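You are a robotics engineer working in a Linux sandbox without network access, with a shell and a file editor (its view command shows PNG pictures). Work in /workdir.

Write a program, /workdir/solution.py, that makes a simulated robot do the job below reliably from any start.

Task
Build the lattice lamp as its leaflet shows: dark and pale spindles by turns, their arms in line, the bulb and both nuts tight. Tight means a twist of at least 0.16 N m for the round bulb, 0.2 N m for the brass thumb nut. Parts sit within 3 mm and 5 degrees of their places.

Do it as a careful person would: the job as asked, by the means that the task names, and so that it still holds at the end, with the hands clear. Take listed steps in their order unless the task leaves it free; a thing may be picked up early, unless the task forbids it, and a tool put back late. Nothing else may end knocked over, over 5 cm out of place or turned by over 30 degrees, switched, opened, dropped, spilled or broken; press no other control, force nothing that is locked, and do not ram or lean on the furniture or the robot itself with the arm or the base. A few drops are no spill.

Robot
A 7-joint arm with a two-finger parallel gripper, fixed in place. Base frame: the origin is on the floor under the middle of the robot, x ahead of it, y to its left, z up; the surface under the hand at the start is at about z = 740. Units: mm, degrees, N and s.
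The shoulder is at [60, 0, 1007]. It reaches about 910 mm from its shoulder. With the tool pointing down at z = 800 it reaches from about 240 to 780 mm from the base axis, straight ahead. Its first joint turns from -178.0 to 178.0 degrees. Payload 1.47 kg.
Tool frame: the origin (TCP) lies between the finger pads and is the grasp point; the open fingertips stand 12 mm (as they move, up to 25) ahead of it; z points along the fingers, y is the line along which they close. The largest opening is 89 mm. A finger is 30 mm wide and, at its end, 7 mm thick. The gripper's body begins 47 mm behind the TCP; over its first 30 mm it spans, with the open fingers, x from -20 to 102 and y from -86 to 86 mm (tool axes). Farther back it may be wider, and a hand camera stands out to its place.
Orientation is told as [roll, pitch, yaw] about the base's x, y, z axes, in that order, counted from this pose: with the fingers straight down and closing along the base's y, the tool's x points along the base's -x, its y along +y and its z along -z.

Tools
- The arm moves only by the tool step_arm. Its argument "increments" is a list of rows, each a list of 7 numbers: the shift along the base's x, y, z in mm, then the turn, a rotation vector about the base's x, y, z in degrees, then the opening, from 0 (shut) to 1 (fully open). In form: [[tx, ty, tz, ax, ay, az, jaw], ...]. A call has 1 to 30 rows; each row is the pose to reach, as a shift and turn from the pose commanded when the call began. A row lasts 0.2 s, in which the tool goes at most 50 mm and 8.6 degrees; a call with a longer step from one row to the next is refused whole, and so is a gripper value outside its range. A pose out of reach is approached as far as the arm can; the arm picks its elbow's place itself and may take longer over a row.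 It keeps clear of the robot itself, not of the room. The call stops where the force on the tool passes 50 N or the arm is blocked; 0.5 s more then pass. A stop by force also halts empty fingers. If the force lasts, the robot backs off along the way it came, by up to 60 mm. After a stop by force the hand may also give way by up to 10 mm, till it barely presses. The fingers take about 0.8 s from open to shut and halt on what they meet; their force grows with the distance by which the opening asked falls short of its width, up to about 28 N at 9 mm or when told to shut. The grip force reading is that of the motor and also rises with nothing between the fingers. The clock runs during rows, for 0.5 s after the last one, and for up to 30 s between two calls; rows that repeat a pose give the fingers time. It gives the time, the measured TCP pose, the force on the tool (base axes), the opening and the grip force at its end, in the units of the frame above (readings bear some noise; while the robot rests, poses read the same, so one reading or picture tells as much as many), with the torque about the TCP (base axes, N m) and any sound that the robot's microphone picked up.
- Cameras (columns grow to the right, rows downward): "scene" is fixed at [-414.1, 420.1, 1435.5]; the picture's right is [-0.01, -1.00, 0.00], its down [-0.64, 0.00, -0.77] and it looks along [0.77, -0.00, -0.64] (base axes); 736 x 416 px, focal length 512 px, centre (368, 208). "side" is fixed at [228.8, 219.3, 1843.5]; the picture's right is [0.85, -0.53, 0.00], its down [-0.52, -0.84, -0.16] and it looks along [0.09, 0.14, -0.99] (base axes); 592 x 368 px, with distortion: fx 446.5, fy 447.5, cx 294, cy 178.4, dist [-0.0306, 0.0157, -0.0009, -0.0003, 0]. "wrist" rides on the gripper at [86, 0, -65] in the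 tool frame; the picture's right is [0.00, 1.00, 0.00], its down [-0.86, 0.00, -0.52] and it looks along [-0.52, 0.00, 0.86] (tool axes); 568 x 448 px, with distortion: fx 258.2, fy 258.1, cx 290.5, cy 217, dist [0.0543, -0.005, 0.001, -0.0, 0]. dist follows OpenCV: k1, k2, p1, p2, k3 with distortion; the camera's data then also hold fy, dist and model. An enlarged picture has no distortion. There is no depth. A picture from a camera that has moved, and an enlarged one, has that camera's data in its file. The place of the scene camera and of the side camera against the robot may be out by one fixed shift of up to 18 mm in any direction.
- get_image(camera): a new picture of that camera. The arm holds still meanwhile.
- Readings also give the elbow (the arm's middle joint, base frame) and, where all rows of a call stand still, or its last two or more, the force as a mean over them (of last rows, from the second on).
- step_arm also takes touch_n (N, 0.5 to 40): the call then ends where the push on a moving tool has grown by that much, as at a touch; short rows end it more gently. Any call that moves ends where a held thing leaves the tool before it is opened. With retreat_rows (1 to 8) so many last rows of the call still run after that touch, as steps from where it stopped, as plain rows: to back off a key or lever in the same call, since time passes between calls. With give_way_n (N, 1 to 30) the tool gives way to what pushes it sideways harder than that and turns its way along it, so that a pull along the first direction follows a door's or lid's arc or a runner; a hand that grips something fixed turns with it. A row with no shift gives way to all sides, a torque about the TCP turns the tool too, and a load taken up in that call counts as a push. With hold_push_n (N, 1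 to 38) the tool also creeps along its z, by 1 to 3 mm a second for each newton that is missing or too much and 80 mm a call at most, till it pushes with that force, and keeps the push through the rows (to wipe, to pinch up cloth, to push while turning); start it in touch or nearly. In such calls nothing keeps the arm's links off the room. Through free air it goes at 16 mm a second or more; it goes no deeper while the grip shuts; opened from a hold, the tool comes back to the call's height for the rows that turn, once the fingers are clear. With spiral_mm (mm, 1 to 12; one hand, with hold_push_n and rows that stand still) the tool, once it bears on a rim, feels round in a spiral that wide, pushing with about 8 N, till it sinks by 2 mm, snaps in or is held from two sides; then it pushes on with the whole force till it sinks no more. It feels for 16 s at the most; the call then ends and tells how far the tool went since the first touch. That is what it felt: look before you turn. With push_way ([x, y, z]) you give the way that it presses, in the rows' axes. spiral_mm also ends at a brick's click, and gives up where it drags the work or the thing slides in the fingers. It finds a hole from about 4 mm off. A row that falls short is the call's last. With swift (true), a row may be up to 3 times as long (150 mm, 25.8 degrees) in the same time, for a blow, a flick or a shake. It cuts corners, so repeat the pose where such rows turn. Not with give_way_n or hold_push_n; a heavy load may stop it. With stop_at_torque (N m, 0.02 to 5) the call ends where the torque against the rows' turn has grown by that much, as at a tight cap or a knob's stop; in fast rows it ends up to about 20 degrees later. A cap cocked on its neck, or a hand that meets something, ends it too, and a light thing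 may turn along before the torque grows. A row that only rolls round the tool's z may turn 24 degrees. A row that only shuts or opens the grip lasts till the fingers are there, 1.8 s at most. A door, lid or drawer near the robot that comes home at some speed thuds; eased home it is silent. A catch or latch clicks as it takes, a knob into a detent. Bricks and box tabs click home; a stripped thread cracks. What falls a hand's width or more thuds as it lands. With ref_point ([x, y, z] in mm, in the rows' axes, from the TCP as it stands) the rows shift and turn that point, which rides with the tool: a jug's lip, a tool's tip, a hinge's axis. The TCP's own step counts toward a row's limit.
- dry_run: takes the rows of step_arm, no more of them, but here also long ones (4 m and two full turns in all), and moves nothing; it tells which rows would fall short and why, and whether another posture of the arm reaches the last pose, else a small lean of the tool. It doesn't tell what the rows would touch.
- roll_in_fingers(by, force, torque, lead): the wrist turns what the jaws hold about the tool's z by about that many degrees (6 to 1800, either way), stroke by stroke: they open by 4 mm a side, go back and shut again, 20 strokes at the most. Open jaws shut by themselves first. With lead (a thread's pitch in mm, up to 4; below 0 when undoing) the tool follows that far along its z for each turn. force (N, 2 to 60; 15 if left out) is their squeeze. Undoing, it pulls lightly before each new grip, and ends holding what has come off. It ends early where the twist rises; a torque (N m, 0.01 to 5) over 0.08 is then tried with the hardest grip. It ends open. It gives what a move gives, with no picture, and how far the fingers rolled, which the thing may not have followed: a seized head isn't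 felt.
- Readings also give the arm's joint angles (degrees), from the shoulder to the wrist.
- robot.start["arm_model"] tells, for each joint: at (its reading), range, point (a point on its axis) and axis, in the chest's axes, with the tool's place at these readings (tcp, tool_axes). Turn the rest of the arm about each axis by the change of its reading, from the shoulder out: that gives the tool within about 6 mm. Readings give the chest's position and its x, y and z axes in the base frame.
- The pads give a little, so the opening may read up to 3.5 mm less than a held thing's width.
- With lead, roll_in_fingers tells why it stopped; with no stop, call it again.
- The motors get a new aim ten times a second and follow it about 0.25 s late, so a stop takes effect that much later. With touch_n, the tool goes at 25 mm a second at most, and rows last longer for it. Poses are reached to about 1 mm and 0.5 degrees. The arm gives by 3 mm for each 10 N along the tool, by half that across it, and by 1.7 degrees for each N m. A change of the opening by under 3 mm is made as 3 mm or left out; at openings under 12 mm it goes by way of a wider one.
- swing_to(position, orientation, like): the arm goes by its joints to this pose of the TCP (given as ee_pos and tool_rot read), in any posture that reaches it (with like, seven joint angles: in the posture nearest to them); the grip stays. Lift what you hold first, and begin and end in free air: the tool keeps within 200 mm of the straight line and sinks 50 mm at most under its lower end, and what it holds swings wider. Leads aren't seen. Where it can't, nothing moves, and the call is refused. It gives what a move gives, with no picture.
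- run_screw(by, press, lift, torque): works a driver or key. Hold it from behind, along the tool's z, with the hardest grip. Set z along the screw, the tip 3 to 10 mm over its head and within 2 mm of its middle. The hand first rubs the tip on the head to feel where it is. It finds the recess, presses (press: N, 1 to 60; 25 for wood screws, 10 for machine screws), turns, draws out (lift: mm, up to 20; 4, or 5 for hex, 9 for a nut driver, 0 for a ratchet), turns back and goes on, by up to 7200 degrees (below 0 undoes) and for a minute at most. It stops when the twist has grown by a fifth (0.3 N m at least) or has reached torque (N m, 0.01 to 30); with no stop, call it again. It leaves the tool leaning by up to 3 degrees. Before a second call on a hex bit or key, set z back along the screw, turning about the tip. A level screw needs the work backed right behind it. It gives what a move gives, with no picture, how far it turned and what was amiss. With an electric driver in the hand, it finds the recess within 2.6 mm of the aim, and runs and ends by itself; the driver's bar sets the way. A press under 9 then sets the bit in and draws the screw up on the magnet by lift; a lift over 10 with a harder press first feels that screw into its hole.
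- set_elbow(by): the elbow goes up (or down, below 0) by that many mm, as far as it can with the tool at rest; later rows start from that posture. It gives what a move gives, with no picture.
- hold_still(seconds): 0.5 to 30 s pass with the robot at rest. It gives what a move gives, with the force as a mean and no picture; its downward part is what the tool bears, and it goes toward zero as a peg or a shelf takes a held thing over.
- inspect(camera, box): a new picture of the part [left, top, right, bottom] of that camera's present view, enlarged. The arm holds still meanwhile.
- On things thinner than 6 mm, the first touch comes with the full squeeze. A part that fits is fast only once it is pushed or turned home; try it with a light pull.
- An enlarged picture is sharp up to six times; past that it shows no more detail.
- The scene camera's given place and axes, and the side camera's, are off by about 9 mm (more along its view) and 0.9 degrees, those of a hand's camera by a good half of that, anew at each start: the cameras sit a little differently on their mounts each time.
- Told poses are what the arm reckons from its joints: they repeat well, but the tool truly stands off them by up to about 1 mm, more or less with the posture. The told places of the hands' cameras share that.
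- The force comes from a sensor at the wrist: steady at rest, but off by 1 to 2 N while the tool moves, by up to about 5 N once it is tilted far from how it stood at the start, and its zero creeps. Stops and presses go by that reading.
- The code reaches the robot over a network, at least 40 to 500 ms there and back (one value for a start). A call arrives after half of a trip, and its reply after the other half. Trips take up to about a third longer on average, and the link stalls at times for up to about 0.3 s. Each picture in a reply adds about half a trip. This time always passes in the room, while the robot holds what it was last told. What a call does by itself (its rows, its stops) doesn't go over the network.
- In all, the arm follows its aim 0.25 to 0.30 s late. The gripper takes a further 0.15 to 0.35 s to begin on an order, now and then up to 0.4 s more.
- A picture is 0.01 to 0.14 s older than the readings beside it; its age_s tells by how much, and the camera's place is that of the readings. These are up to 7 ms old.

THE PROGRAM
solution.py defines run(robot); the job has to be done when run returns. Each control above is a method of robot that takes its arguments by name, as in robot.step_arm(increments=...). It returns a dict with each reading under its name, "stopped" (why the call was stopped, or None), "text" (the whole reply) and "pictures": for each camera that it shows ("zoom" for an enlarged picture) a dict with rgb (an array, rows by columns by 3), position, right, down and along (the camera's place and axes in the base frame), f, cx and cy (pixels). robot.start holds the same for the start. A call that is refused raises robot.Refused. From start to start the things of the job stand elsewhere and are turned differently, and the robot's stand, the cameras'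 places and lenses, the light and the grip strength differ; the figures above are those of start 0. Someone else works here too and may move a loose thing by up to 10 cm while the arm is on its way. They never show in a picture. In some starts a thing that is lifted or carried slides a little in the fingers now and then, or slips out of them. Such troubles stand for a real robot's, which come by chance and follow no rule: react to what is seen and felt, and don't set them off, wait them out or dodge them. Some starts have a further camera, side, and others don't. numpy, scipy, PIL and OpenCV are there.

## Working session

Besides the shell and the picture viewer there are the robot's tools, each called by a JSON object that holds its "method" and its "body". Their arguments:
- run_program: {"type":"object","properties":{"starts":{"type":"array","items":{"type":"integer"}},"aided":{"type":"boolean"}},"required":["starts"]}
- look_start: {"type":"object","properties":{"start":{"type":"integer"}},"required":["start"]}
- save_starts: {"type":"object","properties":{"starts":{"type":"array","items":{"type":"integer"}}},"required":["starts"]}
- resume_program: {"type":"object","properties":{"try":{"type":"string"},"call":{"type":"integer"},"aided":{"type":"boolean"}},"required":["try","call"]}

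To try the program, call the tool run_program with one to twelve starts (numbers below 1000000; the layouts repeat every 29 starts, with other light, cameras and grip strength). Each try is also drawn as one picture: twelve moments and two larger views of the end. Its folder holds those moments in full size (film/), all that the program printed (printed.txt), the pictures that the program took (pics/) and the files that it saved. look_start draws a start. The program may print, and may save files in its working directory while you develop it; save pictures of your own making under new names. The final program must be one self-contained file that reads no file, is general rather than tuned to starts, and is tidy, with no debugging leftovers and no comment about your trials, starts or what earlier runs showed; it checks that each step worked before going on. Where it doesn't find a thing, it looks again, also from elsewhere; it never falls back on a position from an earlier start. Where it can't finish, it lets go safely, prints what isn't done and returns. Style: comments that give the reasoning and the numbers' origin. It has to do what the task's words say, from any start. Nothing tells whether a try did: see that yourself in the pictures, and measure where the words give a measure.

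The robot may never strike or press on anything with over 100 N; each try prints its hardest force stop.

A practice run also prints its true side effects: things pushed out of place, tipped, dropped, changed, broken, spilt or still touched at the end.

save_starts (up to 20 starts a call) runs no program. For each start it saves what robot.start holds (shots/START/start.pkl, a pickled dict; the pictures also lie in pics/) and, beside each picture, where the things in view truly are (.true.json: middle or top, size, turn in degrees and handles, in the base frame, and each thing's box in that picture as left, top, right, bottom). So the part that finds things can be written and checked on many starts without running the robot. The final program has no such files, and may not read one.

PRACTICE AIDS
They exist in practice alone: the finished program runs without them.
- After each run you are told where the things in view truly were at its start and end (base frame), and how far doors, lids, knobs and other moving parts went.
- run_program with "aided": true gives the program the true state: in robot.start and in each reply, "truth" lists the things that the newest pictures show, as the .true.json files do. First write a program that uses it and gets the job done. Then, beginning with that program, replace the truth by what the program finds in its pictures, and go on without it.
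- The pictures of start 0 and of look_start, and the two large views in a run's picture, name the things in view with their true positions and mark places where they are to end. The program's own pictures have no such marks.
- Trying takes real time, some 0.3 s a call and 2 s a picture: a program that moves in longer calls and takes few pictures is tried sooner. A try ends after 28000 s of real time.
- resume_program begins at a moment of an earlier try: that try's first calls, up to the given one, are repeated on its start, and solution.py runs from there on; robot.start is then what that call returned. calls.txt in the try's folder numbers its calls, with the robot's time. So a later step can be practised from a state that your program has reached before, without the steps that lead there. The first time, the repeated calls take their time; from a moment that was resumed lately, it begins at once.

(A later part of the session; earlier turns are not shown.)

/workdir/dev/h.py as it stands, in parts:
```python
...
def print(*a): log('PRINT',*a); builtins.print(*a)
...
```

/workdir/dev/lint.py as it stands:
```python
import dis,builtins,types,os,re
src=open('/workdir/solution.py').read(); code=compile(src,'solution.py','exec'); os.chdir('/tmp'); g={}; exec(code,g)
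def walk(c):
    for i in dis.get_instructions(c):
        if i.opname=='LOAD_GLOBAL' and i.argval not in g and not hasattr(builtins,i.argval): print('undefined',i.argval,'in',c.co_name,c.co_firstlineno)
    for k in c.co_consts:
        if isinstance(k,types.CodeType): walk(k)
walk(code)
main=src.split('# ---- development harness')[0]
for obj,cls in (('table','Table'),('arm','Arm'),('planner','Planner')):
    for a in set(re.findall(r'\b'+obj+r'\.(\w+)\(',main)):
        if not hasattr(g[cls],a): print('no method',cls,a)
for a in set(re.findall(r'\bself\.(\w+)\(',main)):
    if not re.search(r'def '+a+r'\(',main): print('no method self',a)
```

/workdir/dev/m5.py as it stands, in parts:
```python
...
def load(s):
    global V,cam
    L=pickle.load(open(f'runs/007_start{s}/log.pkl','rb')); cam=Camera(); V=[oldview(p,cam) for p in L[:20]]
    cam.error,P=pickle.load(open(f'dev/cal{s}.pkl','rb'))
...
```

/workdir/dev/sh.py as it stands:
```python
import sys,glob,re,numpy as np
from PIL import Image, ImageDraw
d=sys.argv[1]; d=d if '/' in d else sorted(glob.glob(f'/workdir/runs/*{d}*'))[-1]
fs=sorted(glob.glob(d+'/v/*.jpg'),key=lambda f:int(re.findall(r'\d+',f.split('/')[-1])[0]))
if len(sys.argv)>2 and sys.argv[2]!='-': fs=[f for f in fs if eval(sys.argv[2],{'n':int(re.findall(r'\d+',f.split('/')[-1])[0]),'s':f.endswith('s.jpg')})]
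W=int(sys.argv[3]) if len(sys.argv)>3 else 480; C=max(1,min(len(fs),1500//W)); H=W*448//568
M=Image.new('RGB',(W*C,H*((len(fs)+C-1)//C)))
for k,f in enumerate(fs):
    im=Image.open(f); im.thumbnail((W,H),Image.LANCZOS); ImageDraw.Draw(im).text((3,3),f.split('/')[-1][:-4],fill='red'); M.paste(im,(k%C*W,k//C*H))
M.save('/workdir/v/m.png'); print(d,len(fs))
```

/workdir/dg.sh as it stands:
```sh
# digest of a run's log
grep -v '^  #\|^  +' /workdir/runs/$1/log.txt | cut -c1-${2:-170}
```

```bash
cd /workdir && ls -la runs/022_start4 | head; tail -3 runs/022_start4/log.txt | cut -c1-200; free -m; for s in 2 10 14; do echo == $s; bash dg.sh 022_start$s 175 | grep -v 'TEXT fingers rolled: 360.0 | strokes: 3' | awk '/PRINT|False|ACCEPTED|^\+|recognise|TEXT|sight|along/' | cut -c1-160; done
```

```text
total 140
drwxr-xr-x  5 agent agent   4096 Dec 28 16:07 .
drwxr-xr-x 47 agent agent   4096 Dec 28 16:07 ..
drwxr-xr-x  2 agent agent   4096 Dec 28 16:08 .link
-rw-r--r--  1 agent agent   2714 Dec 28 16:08 log.txt
drwxr-xr-x  2 agent agent   4096 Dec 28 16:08 pics
-rw-r--r--  1 agent agent      0 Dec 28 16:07 printed.txt
-rw-r--r--  1 agent agent 114726 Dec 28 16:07 solution.py
drwxr-xr-x  2 agent agent   4096 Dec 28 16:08 v
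  #63 3x[-11.2,-112.4,0.3,-0,0,-11,1] -> [639.4,-112.4,1080.5] F[0.2,0.1,0] T[-0.01,0.03,-0.02] w88.8  
  #66 1x[0,0,0,0,0,0,0.6] -> [638.6,-113.5,1080.1] F[0.2,0,0.2] T[0.01,0.03,-0.02] w50.0  
  #69 1x[0,0,0,0,0,0,0.2] -> [638.7,-113.3,1080.2] F[0.2,0.1,0.2] T[0,0.02,-0.02] w20.0  
               total        used        free      shared  buff/cache   available
Mem:            3984         350        3243          13         617        3634
Swap:              0           0           0
== 2
recognise 184s missing {} gone []
    TEXT fingers rolled: 309.0 | strokes: 4 | stopped: the twist at the wrist rose to the torque asked for
judge 302 lower spindle 2 False 0.70/438 [1.1, -0.1, 0.8, 0.9, -0.1, 87.5] TRUE [-0.3, -0.3, 0.1] tilt 0 vs 0.8 yaw -87.1
PRINT lower spindle 2: the part is not seen to sit right
recognise 0s missing {} gone []
judge 334 lower spindle 1 False 0.52/393 [0.3, -0.3, 0.4, 0.1, -0.1, 89.8] TRUE [0.4, 0.4, -0.0] tilt 0 vs 0.1 yaw 89.5
judge 334 lower spindle 5 False 0.54/333 [0.4, 0.4, -0.1, 0.4, 0.7, -90.0] TRUE [0.3, 0.1, 0.7] tilt 0 vs 0.8 yaw -89.7
PRINT middle rail: a part under it does not sit right
judge 356 middle rail False 0.21/1968 [0.4, 0.4, -1.1, -0.5, 0.2, 0.2] TRUE [-174.9, 339.8, -102.6] tilt 0 vs 0.5 yaw 89.0
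recognise 0s missing {} gone []
judge 484 upper spindle 5 False 0.68/379 [1.6, -0.4, 0.3, -0.7, 0.2, -90.0] TRUE [-0.6, 0.1, 0.1] tilt 0 vs 0.6 yaw 89.3
PRINT upper spindle 5: the part is not seen to sit right
recognise 0s missing {} gone []
judge 560 upper spindle 4 False 0.72/430 [-0.4, -0.2, -1.1, -0.6, 0.7, -89.9] TRUE [1.1, 0.1, 1.4] tilt 0 vs 0.8 yaw -89.8
PRINT upper spindle 4: the part is not seen to sit right
recognise 0s missing {} gone []
    TEXT fingers rolled: 1.0 | strokes: 2 | stopped: the twist at the wrist rose to the torque asked for
    TEXT fingers rolled: 36.0 | strokes: 2 | stopped: the twist at the wrist rose to the torque asked for
along panel 773 0.88/199 change in panel axes [-2.5, 0.2, 1.2, 0.1, 1.0, 0.0]
sight panel [0.5, 0.2, 0.6, 3.5, 0.0, -0.0]
sight panel [0.5, 0.2, 0.6, 3.5, 0.0, -0.0]
PRINT undone []
== 10
recognise 228s missing {} gone []
plan bulb cost 5.2 tilt -36 final False take [665.8, -176.8, 773.0, 179.3, 38.4, -98.6] put [724.3, -74.2, 809.9, 180.0, -36.0, -75.0] 0.1s
plan bulb cost 5.2 tilt -36 final False take [666.3, -177.4, 774.4, 179.2, 34.1, -98.3] put [724.3, -74.2, 809.9, 180.0, -36.0, -75.0] 0.1s
in hand 87 0.67/166 0.93/166 [-1.9, 7.5, 1.0, 8.5, 2.2, -0.0] ACCEPTED 
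    TEXT fingers rolled: 311.0 | strokes: 4 | stopped: the twist at the wrist rose to the torque asked for
in hand 442 0.39/395 0.79/355 [0.1, 0.2, -6.5, -0.1, 0.2, 0.0] ACCEPTED TRUE [-0.2, -0.7, -7.8] tilt 0 vs 0.1 yaw -0.4
PRINT upper spindle 4: the part slipped out
recognise 7s missing {} gone []
+ dark spindle 0.26/0.60 [543.7, 446.1, 749.2, 90.0, -0.3, -147.2] TRUE [0.0, -0.7, -0.2] tilt 90 vs 90.0 yaw 0.2
plan upper spindle 4 cost 10.3 tilt -75 final False take [509.3, 499.6, 771.0, -179.7, 15.0, 122.9] put [440.3, 464.0, 814.6, 180.0, -75.0, -45.0] 0.2s
plan upper spindle 4 cost 10.1 tilt -75 final False take [509.7, 499.1, 770.8, 179.8, 15.1, 122.7] put [440.3, 464.0, 814.6, 180.0, -75.0, -45.0] 0.2s
in hand 594 0.57/360 0.89/386 [0.2, -0.3, -3.6, 0.1, 0.4, -0.0] ACCEPTED TRUE [0.2, -0.8, -5.2] tilt 1 vs 0.1 yaw 0.1
in hand 620 0.37/449 0.81/410 [-0.3, -0.3, -5.1, -0.1, 0.1, -0.0] ACCEPTED TRUE [-1.1, -0.7, -6.1] tilt 0 vs 0.1 yaw 0.3
    TEXT fingers rolled: 360.0 | strokes: 4
    TEXT fingers rolled: 360.0 | strokes: 4
    TEXT fingers rolled: 360.0 | strokes: 4
    TEXT fingers rolled: 360.0 | strokes: 4
    TEXT fingers rolled: 360.0 | strokes: 4
    TEXT fingers rolled: 313.0 | strokes: 5 | stopped: the twist at the wrist rose to the torque asked for
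    TEXT fingers rolled: 257.0 | strokes: 4 | stopped: the twist at the wrist rose to the torque asked for
plan panel cost 9.9 tilt 60 final False take [817.5, 193.9, 898.6, -174.3, 60.0, 139.2] put [597.2, 20.3, 884.7, 180.0, 60.0, -105.0] 0.1s
plan panel cost 10.1 tilt 60 final False take [817.2, 193.6, 898.6, -174.5, 60.0, 139.1] put [597.2, 20.3, 884.7, 180.0, 60.0, -105.0] 0.1s
along panel 779 0.83/234 change in panel axes [-3.0, 0.3, 1.5, 0.2, 1.2, -0.0]
sight panel [-0.0, 0.8, 2.1, 3.6, 0.0, 0.2]
sight panel [-0.0, 0.8, 2.1, 3.6, 0.0, 0.2]
PRINT undone []
== 14
recognise 196s missing {} gone []
    TEXT fingers rolled: 313.0 | strokes: 4 | stopped: the twist at the wrist rose to the torque asked for
judge 396 upper right post False 0.89/435 [0.1, -0.1, 2.9, 1.5, 0.5, 0.0] TRUE [0.7, -0.6, -2.2] tilt 0 vs 1.5
PRINT upper right post: the part is not seen to sit right
recognise 0s missing {} gone []
in hand 436 0.54/392 0.79/383 [0.1, -0.1, -1.5, 0.1, 0.1, -0.0] ACCEPTED TRUE [-0.4, 0.1, -1.7] tilt 0 vs 0.2 yaw -0.3
plan upper spindle 3 cost 6.8 tilt -40 final False take [910.2, 2.9, 791.5, -180.0, -40.0, -17.3] put [680.8, 89.0, 802.5, 180.0, -40.0, 105.0] 0.2s
plan upper spindle 3 cost 6.8 tilt -40 final False take [910.5, 4.6, 791.8, -180.0, -40.0, -18.1] put [680.8, 89.0, 802.5, 180.0, -40.0, 105.0] 0.2s
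plan upper spindle 2 cost 5.3 tilt -15 final False take [445.3, 643.4, 819.3, -180.0, -15.0, 46.6] put [442.8, 508.9, 830.3, 180.0, -15.0, 0.0] 0.2s
plan upper spindle 2 cost 5.3 tilt -15 final False take [445.2, 643.9, 819.4, 179.9, -15.0, 62.7] put [442.8, 508.9, 830.3, 180.0, -15.0, -0.0] 0.2s
plan upper spindle 2 cost 5.3 tilt -15 final False take [444.8, 644.3, 819.5, 180.0, -15.0, 63.3] put [443.7, 508.1, 830.3, 180.0, -15.0, 105.0] 0.2s
PRINT upper spindle 2: the part does not go home
in hand 616 0.48/495 0.87/479 [0.0, 0.1, -3.1, -0.1, -0.1, -0.0] ACCEPTED TRUE [-0.1, -0.1, -2.8] tilt 0 vs 0.2 yaw -0.1
judge 642 upper spindle 2 False 0.14/1244 [0.3, 0.5, 10.2, 1.0, 0.1, -79.8] TRUE [55.5, -45.6, -9.7] tilt 0 vs 0.8 yaw 79.8
recognise 0s missing {} gone []
judge 668 upper spindle 2 False 0.86/282 [-0.5, -0.5, -0.1, -0.3, 0.7, -3.8] TRUE [0.2, 0.5, 0.7] tilt 0 vs 0.7 yaw 3.7
PRINT upper spindle 2: the part is not seen to sit right
recognise 0s missing {} gone []
    TEXT fingers rolled: 57.0 | strokes: 2 | stopped: the twist at the wrist rose to the torque asked for
    TEXT fingers rolled: 360.0 | strokes: 4
    TEXT fingers rolled: 360.0 | strokes: 4
    TEXT fingers rolled: 360.0 | strokes: 4
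    TEXT fingers rolled: 360.0 | strokes: 4
    TEXT fingers rolled: 360.0 | strokes: 4
    TEXT fingers rolled: 360.0 | strokes: 4
    TEXT fingers rolled: 1.0 | strokes: 2 | stopped: the twist at the wrist rose to the torque asked for
plan panel cost 6.9 tilt 30 final False take [781.0, 224.7, 901.8, -176.3, 30.0, 144.2] put [223.5, 501.6, 889.7, 180.0, 30.0, -45.0] 0.1s
plan panel cost 6.5 tilt 30 final False take [781.0, 224.6, 901.8, -176.5, 30.0, 144.2] put [117.3, 595.1, 889.7, 180.0, 30.0, 180.0] 0.1s
along panel 840 0.85/181 change in panel axes [0.5, -0.3, -0.2, -0.1, -0.2, -0.0]
sight panel [-1.7, 0.3, 0.9, 0.2, 0.1, -0.1]
sight panel [-1.7, 0.3, 0.9, 0.2, 0.1, -0.1]
PRINT undone []
```

View /workdir/runs/022_start1/film.png

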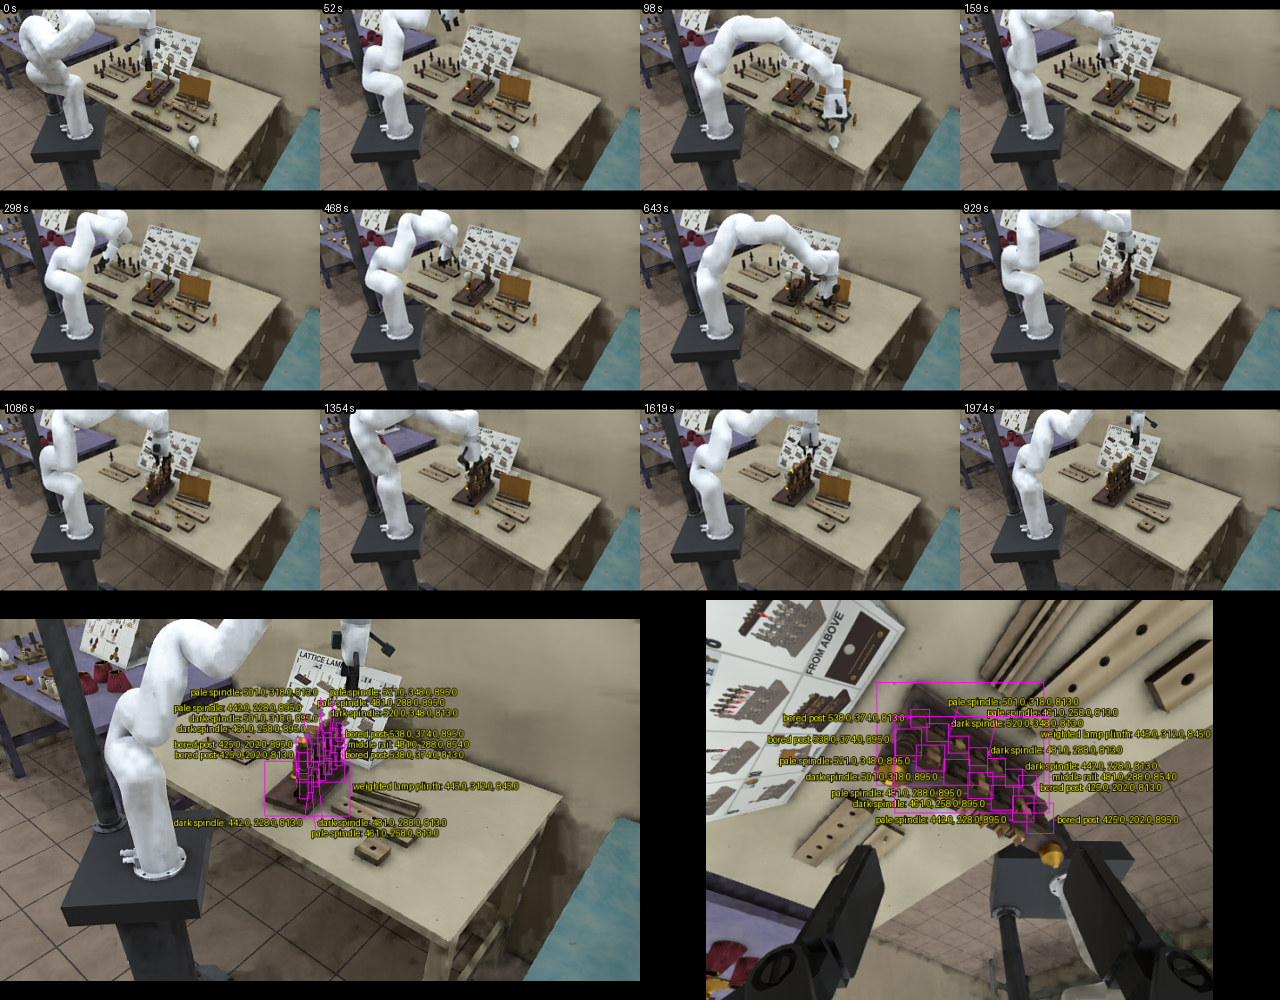

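```bash
cd /workdir && python3 dev/sh.py runs/022_start19 "n in (78,86,98,102,111,159)" 500; grep -A14 'in hand 86' runs/022_start19/log.txt | cut -c1-140 | sed 's/{.touch_n.: /{/'
```

```text
runs/022_start19 6
in hand 86 0.62/190 0.73/185 [-0.0, 1.6, -0.1, -0.0, -0.0, 0.0]  
refit holder 0.78/296 [0.3, 0.3, 0.4, 0.0, -0.0, 0.0]
  #87 1x[0.2,0.5,0.2,-0.1,0,-0.1,0] -> [689.9,-53.2,845] F[0.6,1,1.2] T[-0.26,0.04,0.04] w44.4  
  #88 4x[0,0,-15.9,0,0,0,0]{6.0} -> [689.9,-53.7,829.7] F[0.3,0.8,1.6] T[-0.28,0.03,0.03] w44.4  
  #89 6x[0,0,-8.5,0,0,0,0]{14.0} -> [689.7,-53.3,820.6] F[0.4,0.7,1.2] T[-0.24,0.04,0.04] w44.4  
  #90 2x[0,0,-7.4,0,0,0,0]{8.0} -> [689.5,-53.6,813.5] F[0.2,0.3,1.3] T[-0.22,0.02,0.02] w44.4  
  #91 4x[0,0,-6,0,0,0,0]{9.0} -> [689.8,-53.7,808.9] F[-0.4,0.5,3.2] T[-0.16,-0.01,-0.03] w44.4  
lowered [0.4, 0.0, -0.3] calls 5
  #92 1x[0,0,0,0,0,0,0.6] -> [689.7,-53,807.4] F[0.2,0.8,1.6] T[-0.26,0.02,0.02] w54.7  
  #93 4x[0,0,15,0,0,0,0.6] -> [689.9,-53.6,821.7] F[0.4,0.8,1.3] T[-0.23,0.05,0.04] w54.7  
  #94 3x[0,0,35,0,0,0,0.6] -> [690.1,-53.5,856.9] F[0.5,0.2,1.6] T[-0.2,0.05,0.05] w54.7  
plan bulb cost 0.1 tilt 0 final True take [689.5, -44.8, 812.5, -180.0, 0.0, -90.0] put [540.6, 334.8, 870.4, 180.0, 0.0, -92.2] 0.1s
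  #95 1x[0,0,0,0,0,0,0.6] -> [690.2,-53.5,857] F[0.5,0.3,1.6] T[-0.21,0.05,0.05] w58.1  
  #96 7x[-0,8.8,15.3,-48.8,-0,-0,0.6] -> [689.9,-44.9,872.8] F[-0.3,-0.1,0.6] T[0.02,-0.04,0] w58.1  
look 98 bulb 0.76/225 [0.3, -1.9, 0.1, -0.0, 0.0, 0.0] 
```

View /workdir/v/m.png

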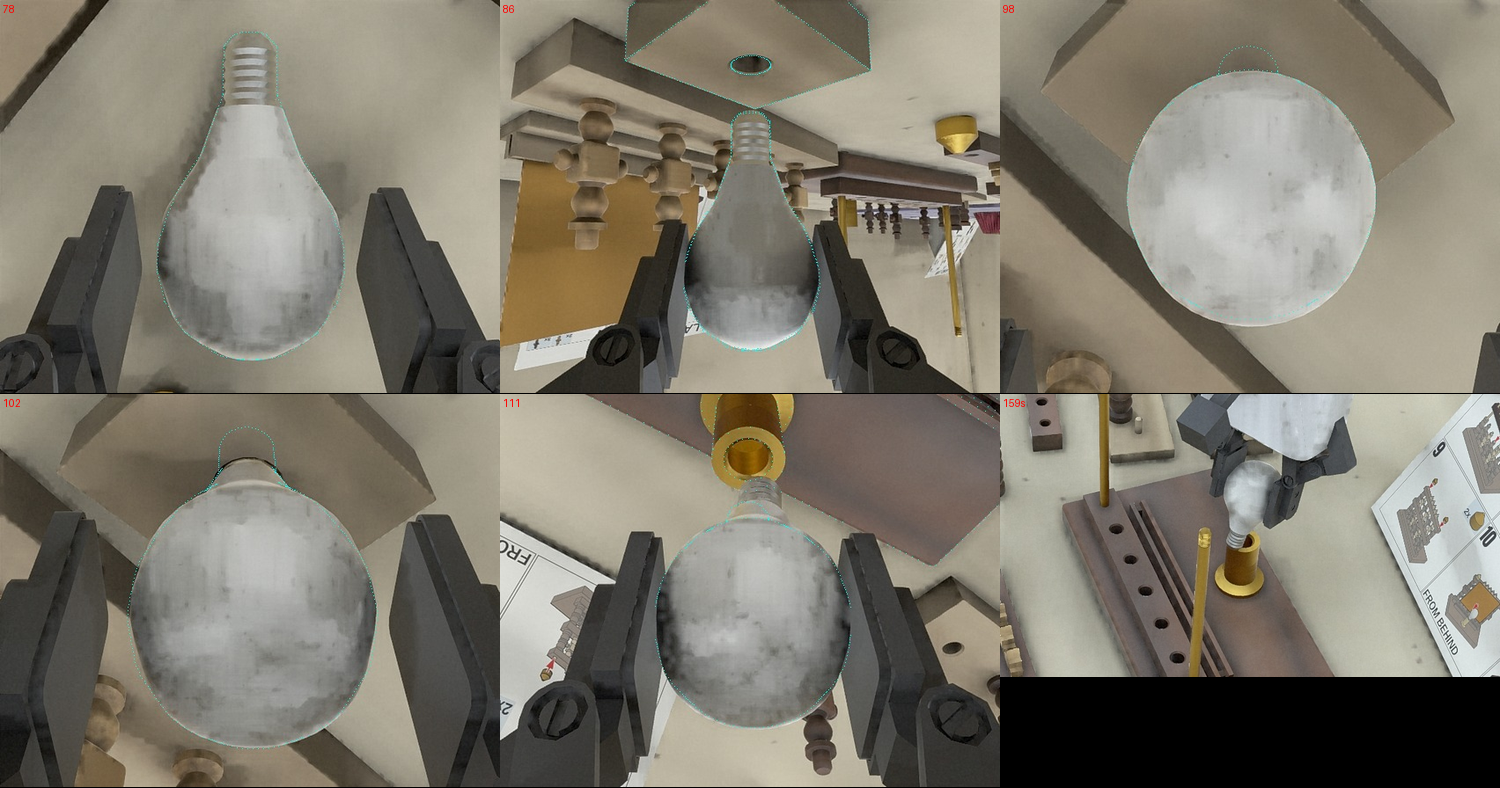

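```bash
cd /workdir && grep -B9 'in hand 111' runs/022_start19/log.txt | cut -c1-130 | sed 's/{.touch_n.: /{/' | head -9; echo; python3 - <<'EOF'
import pickle,glob,re,numpy as np
for run,tgt in (('022_start2',(424,-98,895)),('022_start14',(521,276,895))):
    last=None
    for f in sorted(glob.glob(f'runs/{run}/v/*.pkl'),key=lambda f:int(re.findall(r'\d+',f)[-1])):
        d=pickle.load(open(f,'rb'))
        for q in d['truth'] or []:
            if 'centre' in q and 'spindle' in q['name'] and np.linalg.norm(np.array(q['centre'])-tgt)<6:
                if last!=round(q['yaw']): print(run,d['n'],q['centre'],q['yaw'],q['tilt'])
                last=round(q['yaw'])
EOF
grep -n 'CHECKPOINT.*upper\|CHECKPOINT.*top' runs/022_start2/log.txt | cut -c1-70; grep -A16 'take 65' runs/022_start14/log.txt | cut -c1-150 | sed 's/{.touch_n.: /{/' | head -8;  bash dg.sh 022_start14 | grep -A8 'CHECKPOINT 642'
```

```text
  #99 1x[0.2,-1.8,-10.1,-0.1,0.1,0.1,0.6] -> [690.7,-46.5,863.6] F[-0.2,0.6,0.1] T[-0.09,-0.03,0] w58.1  
  #100 11x[0,0,-50,0,0,0,0.6]{6.0} -> [690,-46.5,812.1] F[0.4,-0.2,0.3] T[0.03,0.05,0] w58.1 j[7,42,-15,84,12,56,79] 
  #103 1x[0,0,0,0,0,0,0] -> [690,-46.5,812.6] F[0.3,0.1,0.6] T[-0.01,0.04,0] w44.4  
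  #105 5x[0,0,20,0,0,0,0]{12.0} -> [690.1,-46.1,832.8] F[0.2,0.1,0.2] T[-0.01,0.03,-0.01] w43.9  
  #106 2x[0,0,30,0,0,0,0] -> [690.3,-47.1,863] F[-0.4,0.4,0] T[-0.06,-0.07,0] w43.9  
take 102 0.77/492 [-0.1, -0.3, 0.7, 0.0, 0.0, -0.0]  w 43.9
  #107 4x[0.4,-0.6,130,0,0,0.1,0] -> [690.5,-47.1,992.8] F[0.2,-0.2,0.3] T[0.03,0.03,0] w43.9  
  #108 11x[-149.7,382.3,0,-0,-0.1,-2.5,0] -> [540.5,335.3,993] F[0.1,0,-0.1] T[0,0.01,0] w43.9 j[41,22,-8,84,3,74,125] 
  #109 3x[0,-0,-100,-0,0,-0,0] -> [540.8,335.5,892.8] F[0.1,-0.2,0.1] T[0.02,0.02,0] w43.9  

022_start2 531 [424.0, -98.0, 895.0] -179.0 0
022_start2 744 [424.0, -98.0, 895.0] 176.0 0
022_start14 668 [521.0, 276.0, 895.0] 142.0 0
398:CHECKPOINT 399 BUILD upper left post t 800.5
425:CHECKPOINT 426 BUILD upper right post t 846.5
454:CHECKPOINT 455 BUILD upper spindle 5 t 899.2
484:CHECKPOINT 484 RECOVER upper spindle 5 t 948.6
502:CHECKPOINT 505 BUILD upper spindle 1 t 986.0
528:CHECKPOINT 531 BUILD upper spindle 4 t 1035.0
558:CHECKPOINT 560 RECOVER upper spindle 4 t 1086.3
578:CHECKPOINT 581 BUILD upper spindle 3 t 1124.5
604:CHECKPOINT 607 BUILD upper spindle 2 t 1176.8
647:CHECKPOINT 647 BUILD top rail t 1248.1
take 650 0.88/1132 [0.1, 0.0, 0.2, 0.1, 0.0, -0.2] TRUE [0.1, 0.8, 50.1] tilt 0 vs 0.2 yaw -0.3 w 17.9
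  #655 4x[0.5,0.2,130.6,0,-0,-0.1,0] -> [479,473.5,986.6] F[0.1,-0.3,-0.4] T[0.04,0.01,-0.02] w17.9  
  #656 6x[44.7,-198,0,-0.2,-0.1,7.8,0] -> [523.4,275.2,986.3] F[0.4,0.1,-0.4] T[-0.02,0.06,0] w17.9  
  #657 2x[0,0,-40,-0,-0,0,0] -> [524,275.7,945.8] F[0.1,-0.4,-0.4] T[0.06,0.01,-0.02] w17.9  
in hand 659 0.79/431 0.82/465 [-0.4, 0.3, -0.1, -0.2, -0.1, -0.0]  TRUE [-0.4, 1.0, -0.3] tilt 1 vs 0.2 yaw 0.0
refit middle rail 0.65/51 [-0.8, -1.1, 0.0, 0.0, -0.0, 0.1]
  #660 1x[-0.9,-1,-0.1,0,0.1,0.1,0] -> [522.6,274.8,945.9] F[0.1,-0.1,-0.3] T[0.02,0.02,-0.02] w17.9  
  #661 5x[0,0,-23.8,-0,-0,-0,0]{6.0} -> [523,274.9,922.1] F[0.4,-0.2,-0.4] T[0.03,0.06,-0.02] w17.9  
CHECKPOINT 642 BUILD upper spindle 2 t 1186.9
plan upper spindle 2 cost 0.3 tilt 10 final True take [477.8, 473.7, 805.5, 180.0, 10.0, -45.0] put [524.2, 275.5, 909.2, 180.0, 9.9, -38.0] 0.0s
look 646 dark spindle 0.91/537 [0.8, -0.3, -0.0, 0.0, 0.1, -0.5] TRUE [-0.8, 0.8, 0.3] tilt 0 vs 0.1 yaw 0.5
plan upper spindle 2 cost 0.2 tilt 10 final True take [478.6, 473.4, 805.5, 179.9, 10.1, -45.6] put [524.2, 275.5, 909.2, 180.0, 9.9, -38.0] 0.0s
take 650 0.88/1132 [0.1, 0.0, 0.2, 0.1, 0.0, -0.2] TRUE [0.1, 0.8, 50.1] tilt 0 vs 0.2 yaw -0.3 w 17.9
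in hand 659 0.79/431 0.82/465 [-0.4, 0.3, -0.1, -0.2, -0.1, -0.0]  TRUE [-0.4, 1.0, -0.3] tilt 1 vs 0.2 yaw 0.0
refit middle rail 0.65/51 [-0.8, -1.1, 0.0, 0.0, -0.0, 0.1]
lowered [-0.0, -0.2, 0.5] calls 4
judge 668 upper spindle 2 False 0.86/282 [-0.5, -0.5, -0.1, -0.3, 0.7, -3.8] TRUE [0.2, 0.5, 0.7] tilt 0 vs 0.7 yaw 3.7
```

```bash
cd /workdir && for s in 2 10; do grep -A62 'along panel' runs/022_start$s/log.txt | sed 's/{.touch_n.: /{/; s/j\[.*//' | cut -c1-125 | awk '/,0.1\]/{c++} {a[NR]=$0} c==1&&!p{p=1; for(i=NR-4;i<NR;i++)print a[i]} c>=1&&c<=8{print}'; echo; done
```

```text
  #784 1x[1.1,0.2,0.1,-0.1,-0,-0,0]{4.0} -> [571,-58.9,933.9] F[-1,1.1,0] T[-0.07,0.11,-0.04] w2.9  
  #786 1x[1.2,-0.1,-0.2,0.1,0,0.1,0]{4.0} -> [571.8,-59.1,933.9] F[-1.6,0.9,0.9] T[-0.07,0.14,-0.04] w2.9  
  #788 7x[-9.4,-0.2,-2.4,0.1,-3.1,0.3,0]{4.0} -> [562.9,-59.7,931.5] F[-1.2,1,0.2] T[-0.04,0.09,-0.05] w2.9  
  #790 1x[-1,0.1,-0,0.1,0,0.1,0]{4.0} -> [561.9,-58.8,931.6] F[-0.4,0.6,0.2] T[-0.1,-0.09,-0.04] w2.9  
  #792 1x[0,0,0,0,-0,-0,0.1] -> [562,-58.9,931.4] F[-0.4,0.7,0.9] T[-0.11,-0.06,-0.05] w6.4  
  #793 4x[0,0,15,0,-0,-0,0.1] -> [561.8,-59.1,946.4] F[-0.3,0.7,0.5] T[-0.11,-0.06,-0.05] w6.4  
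  #794 3x[0,0,35,0,-0,-0,0.1] -> [561.8,-59.3,981.9] F[-0.2,0.7,0.6] T[-0.12,-0.03,-0.05] w6.4  
  #795 1x[0,0,0,0,-0,-0,0.1] -> [561.8,-59.3,981.4] F[-0.2,0.6,0.6] T[-0.1,-0.03,-0.05] w6.4  
  #796 1x[1.6,18.2,-23,3,1.2,-0,0.1] -> [563.7,-41.6,958.7] F[-0.3,0.6,1] T[-0.1,-0.06,-0.04] w6.4  
  #797 6x[0,0,-25,0,0,-0,0.1]{4.0} -> [563.4,-41.2,932.8] F[-0.7,0.5,0.7] T[-0.08,-0.11,-0.04] w6.4  
  #798 19x[0.2,-15,-0,0,0,0,0.1]{4.0} -> [563.5,-56.6,933.6] F[-0.3,0.7,0.7] T[-0.11,-0.06,-0.04] w6.4 
  #800 6x[-0,8.2,7.9,-0,0.1,0,0.1] -> [563.6,-47.6,941] F[-0.5,0.5,0.7] T[-0.09,-0.09,-0.04] w6.4  

  #786 1x[-1,-0.8,0.1,0,0.1,0,0]{4.0} -> [524.8,236.2,933.7] F[1.3,1.3,-0.8] T[-0.12,0.25,0.03] w2.8  
  #788 1x[-1,-0.7,0.1,0,0.1,0,0]{4.0} -> [523.7,235.9,934.7] F[1.3,0.9,-0.9] T[-0.17,0.15,0.02] w2.8  
  #790 1x[-0.9,-0.9,-0.2,-0.1,-0.1,0,0]{4.0} -> [523.1,234.9,934.5] F[1.5,1.6,-0.6] T[-0.08,0.11,0.01] w2.8  
  #792 7x[6.7,6.3,-2.5,-2.1,2.2,0.2,0]{4.0} -> [528.8,241.2,931.8] F[1.5,1,-0.2] T[-0.05,0.16,0.02] w2.8  
  #794 1x[0,0,0,0,-0,-0,0.1] -> [528.8,241.1,931.8] F[1.1,0.9,-0.4] T[-0.1,0.18,0.01] w6.0  
  #795 3x[0,0,15,-0,-0,-0,0.1] -> [529,241,946.9] F[0.9,0.9,-0.3] T[-0.12,0.14,0.02] w6.0  
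  #796 3x[0,0,35,-0,-0,0,0.1] -> [528.4,240.9,982] F[1.3,1.2,-0.6] T[-0.15,0.19,0.02] w6.0  
  #797 1x[0,0,0,-0,-0,-0,0.1] -> [528.5,241,981.7] F[0.9,1.1,-0.5] T[-0.13,0.14,0.02] w6.0  
  #798 1x[11,-14.6,-22.7,-1.4,-3.2,0,0.1] -> [540.5,226.7,958.7] F[0.9,1,-0.3] T[-0.11,0.14,0] w6.0  
  #799 5x[0,0,-25,-0,0,0,0.1]{4.0} -> [540.3,226.7,934.4] F[1.1,1.3,-0.2] T[-0.15,0.15,0.02] w6.0  
  #800 19x[-10.2,11,-0,0,0,0,0.1]{4.0} -> [530,237.7,933.7] F[1,1.2,-0.3] T[-0.14,0.15,0.01] w6.0 
  #802 6x[5.4,-5.9,8.2,-0,-0.1,-0,0.1] -> [536.1,231.3,941.9] F[1.1,0.9,-0.4] T[-0.11,0.17,0] w6.0  
```

```bash
cd /workdir && wc -l src/*.py && cat build.sh && ls dev runs | head -100
```

```text
   230 src/10_shapes.py
   101 src/20_models.py
   283 src/30_vision.py
   336 src/40_search.py
   107 src/45_grips.py
   176 src/50_arm.py
   167 src/60_plan.py
   336 src/70_work.py
   311 src/80_build.py
  2047 total
# [ONLY="['panel']"] build.sh [dev script] [run checkpoint]
cd /workdir; if [ -z "$1" ]; then cat src/*.py > solution.py; else cat src/*.py dev/h.py dev/$1.py > solution.py; fi
if [ -n "$2" ]; then sed -i "s/^CK=None/CK=('$2',$3)/" solution.py; fi
if [ -n "$ONLY" ]; then sed -i "s/^ONLY=None/ONLY=$ONLY/" solution.py; fi
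python3 dev/lint.py
dev:
base.py
cal1.pkl
cal10.pkl
cal13.pkl
cal14.pkl
cal17.pkl
cal18.pkl
cal19.pkl
cal2.pkl
cal4.pkl
cal8.pkl
cam0.pkl
dv.py
e1.py
e2.py
e3.py
e4.py
ed.py
h.py
jt.py
lint.py
m1.py
m10.py
m11.py
m12.py
m13.py
m14.py
m15.py
m16.py
m17.py
m18.py
m19.py
m2.py
m20.py
m21.py
m22.py
m23.py
m3.py
m4.py
m5.py
m6.py
m7.py
m8.py
m9.py
mont.py
off.py
rect.py
run11.sh
run7.sh
sh.py
t1.py
t10.py
t11.py
t12.py
t13.py
t14.py
t15.py
t2.py
t3.py
t4.py
t5.py
t6.py
t7.py
t8.py
t9.py
world1.pkl
world10.pkl
world13.pkl
world14.pkl
world17.pkl
world18.pkl
world19.pkl
world2.pkl
world4.pkl
world8.pkl
x1.py
x2.py
x3.py
x4.py
x5.py
x6.py
x7.py
x8.py
x9.py

runs:
002_start1
003_start0
005_start0
006_start0
007_start1
007_start10
007_start13
007_start14
007_start17
007_start18
007_start19
007_start2
007_start4
```

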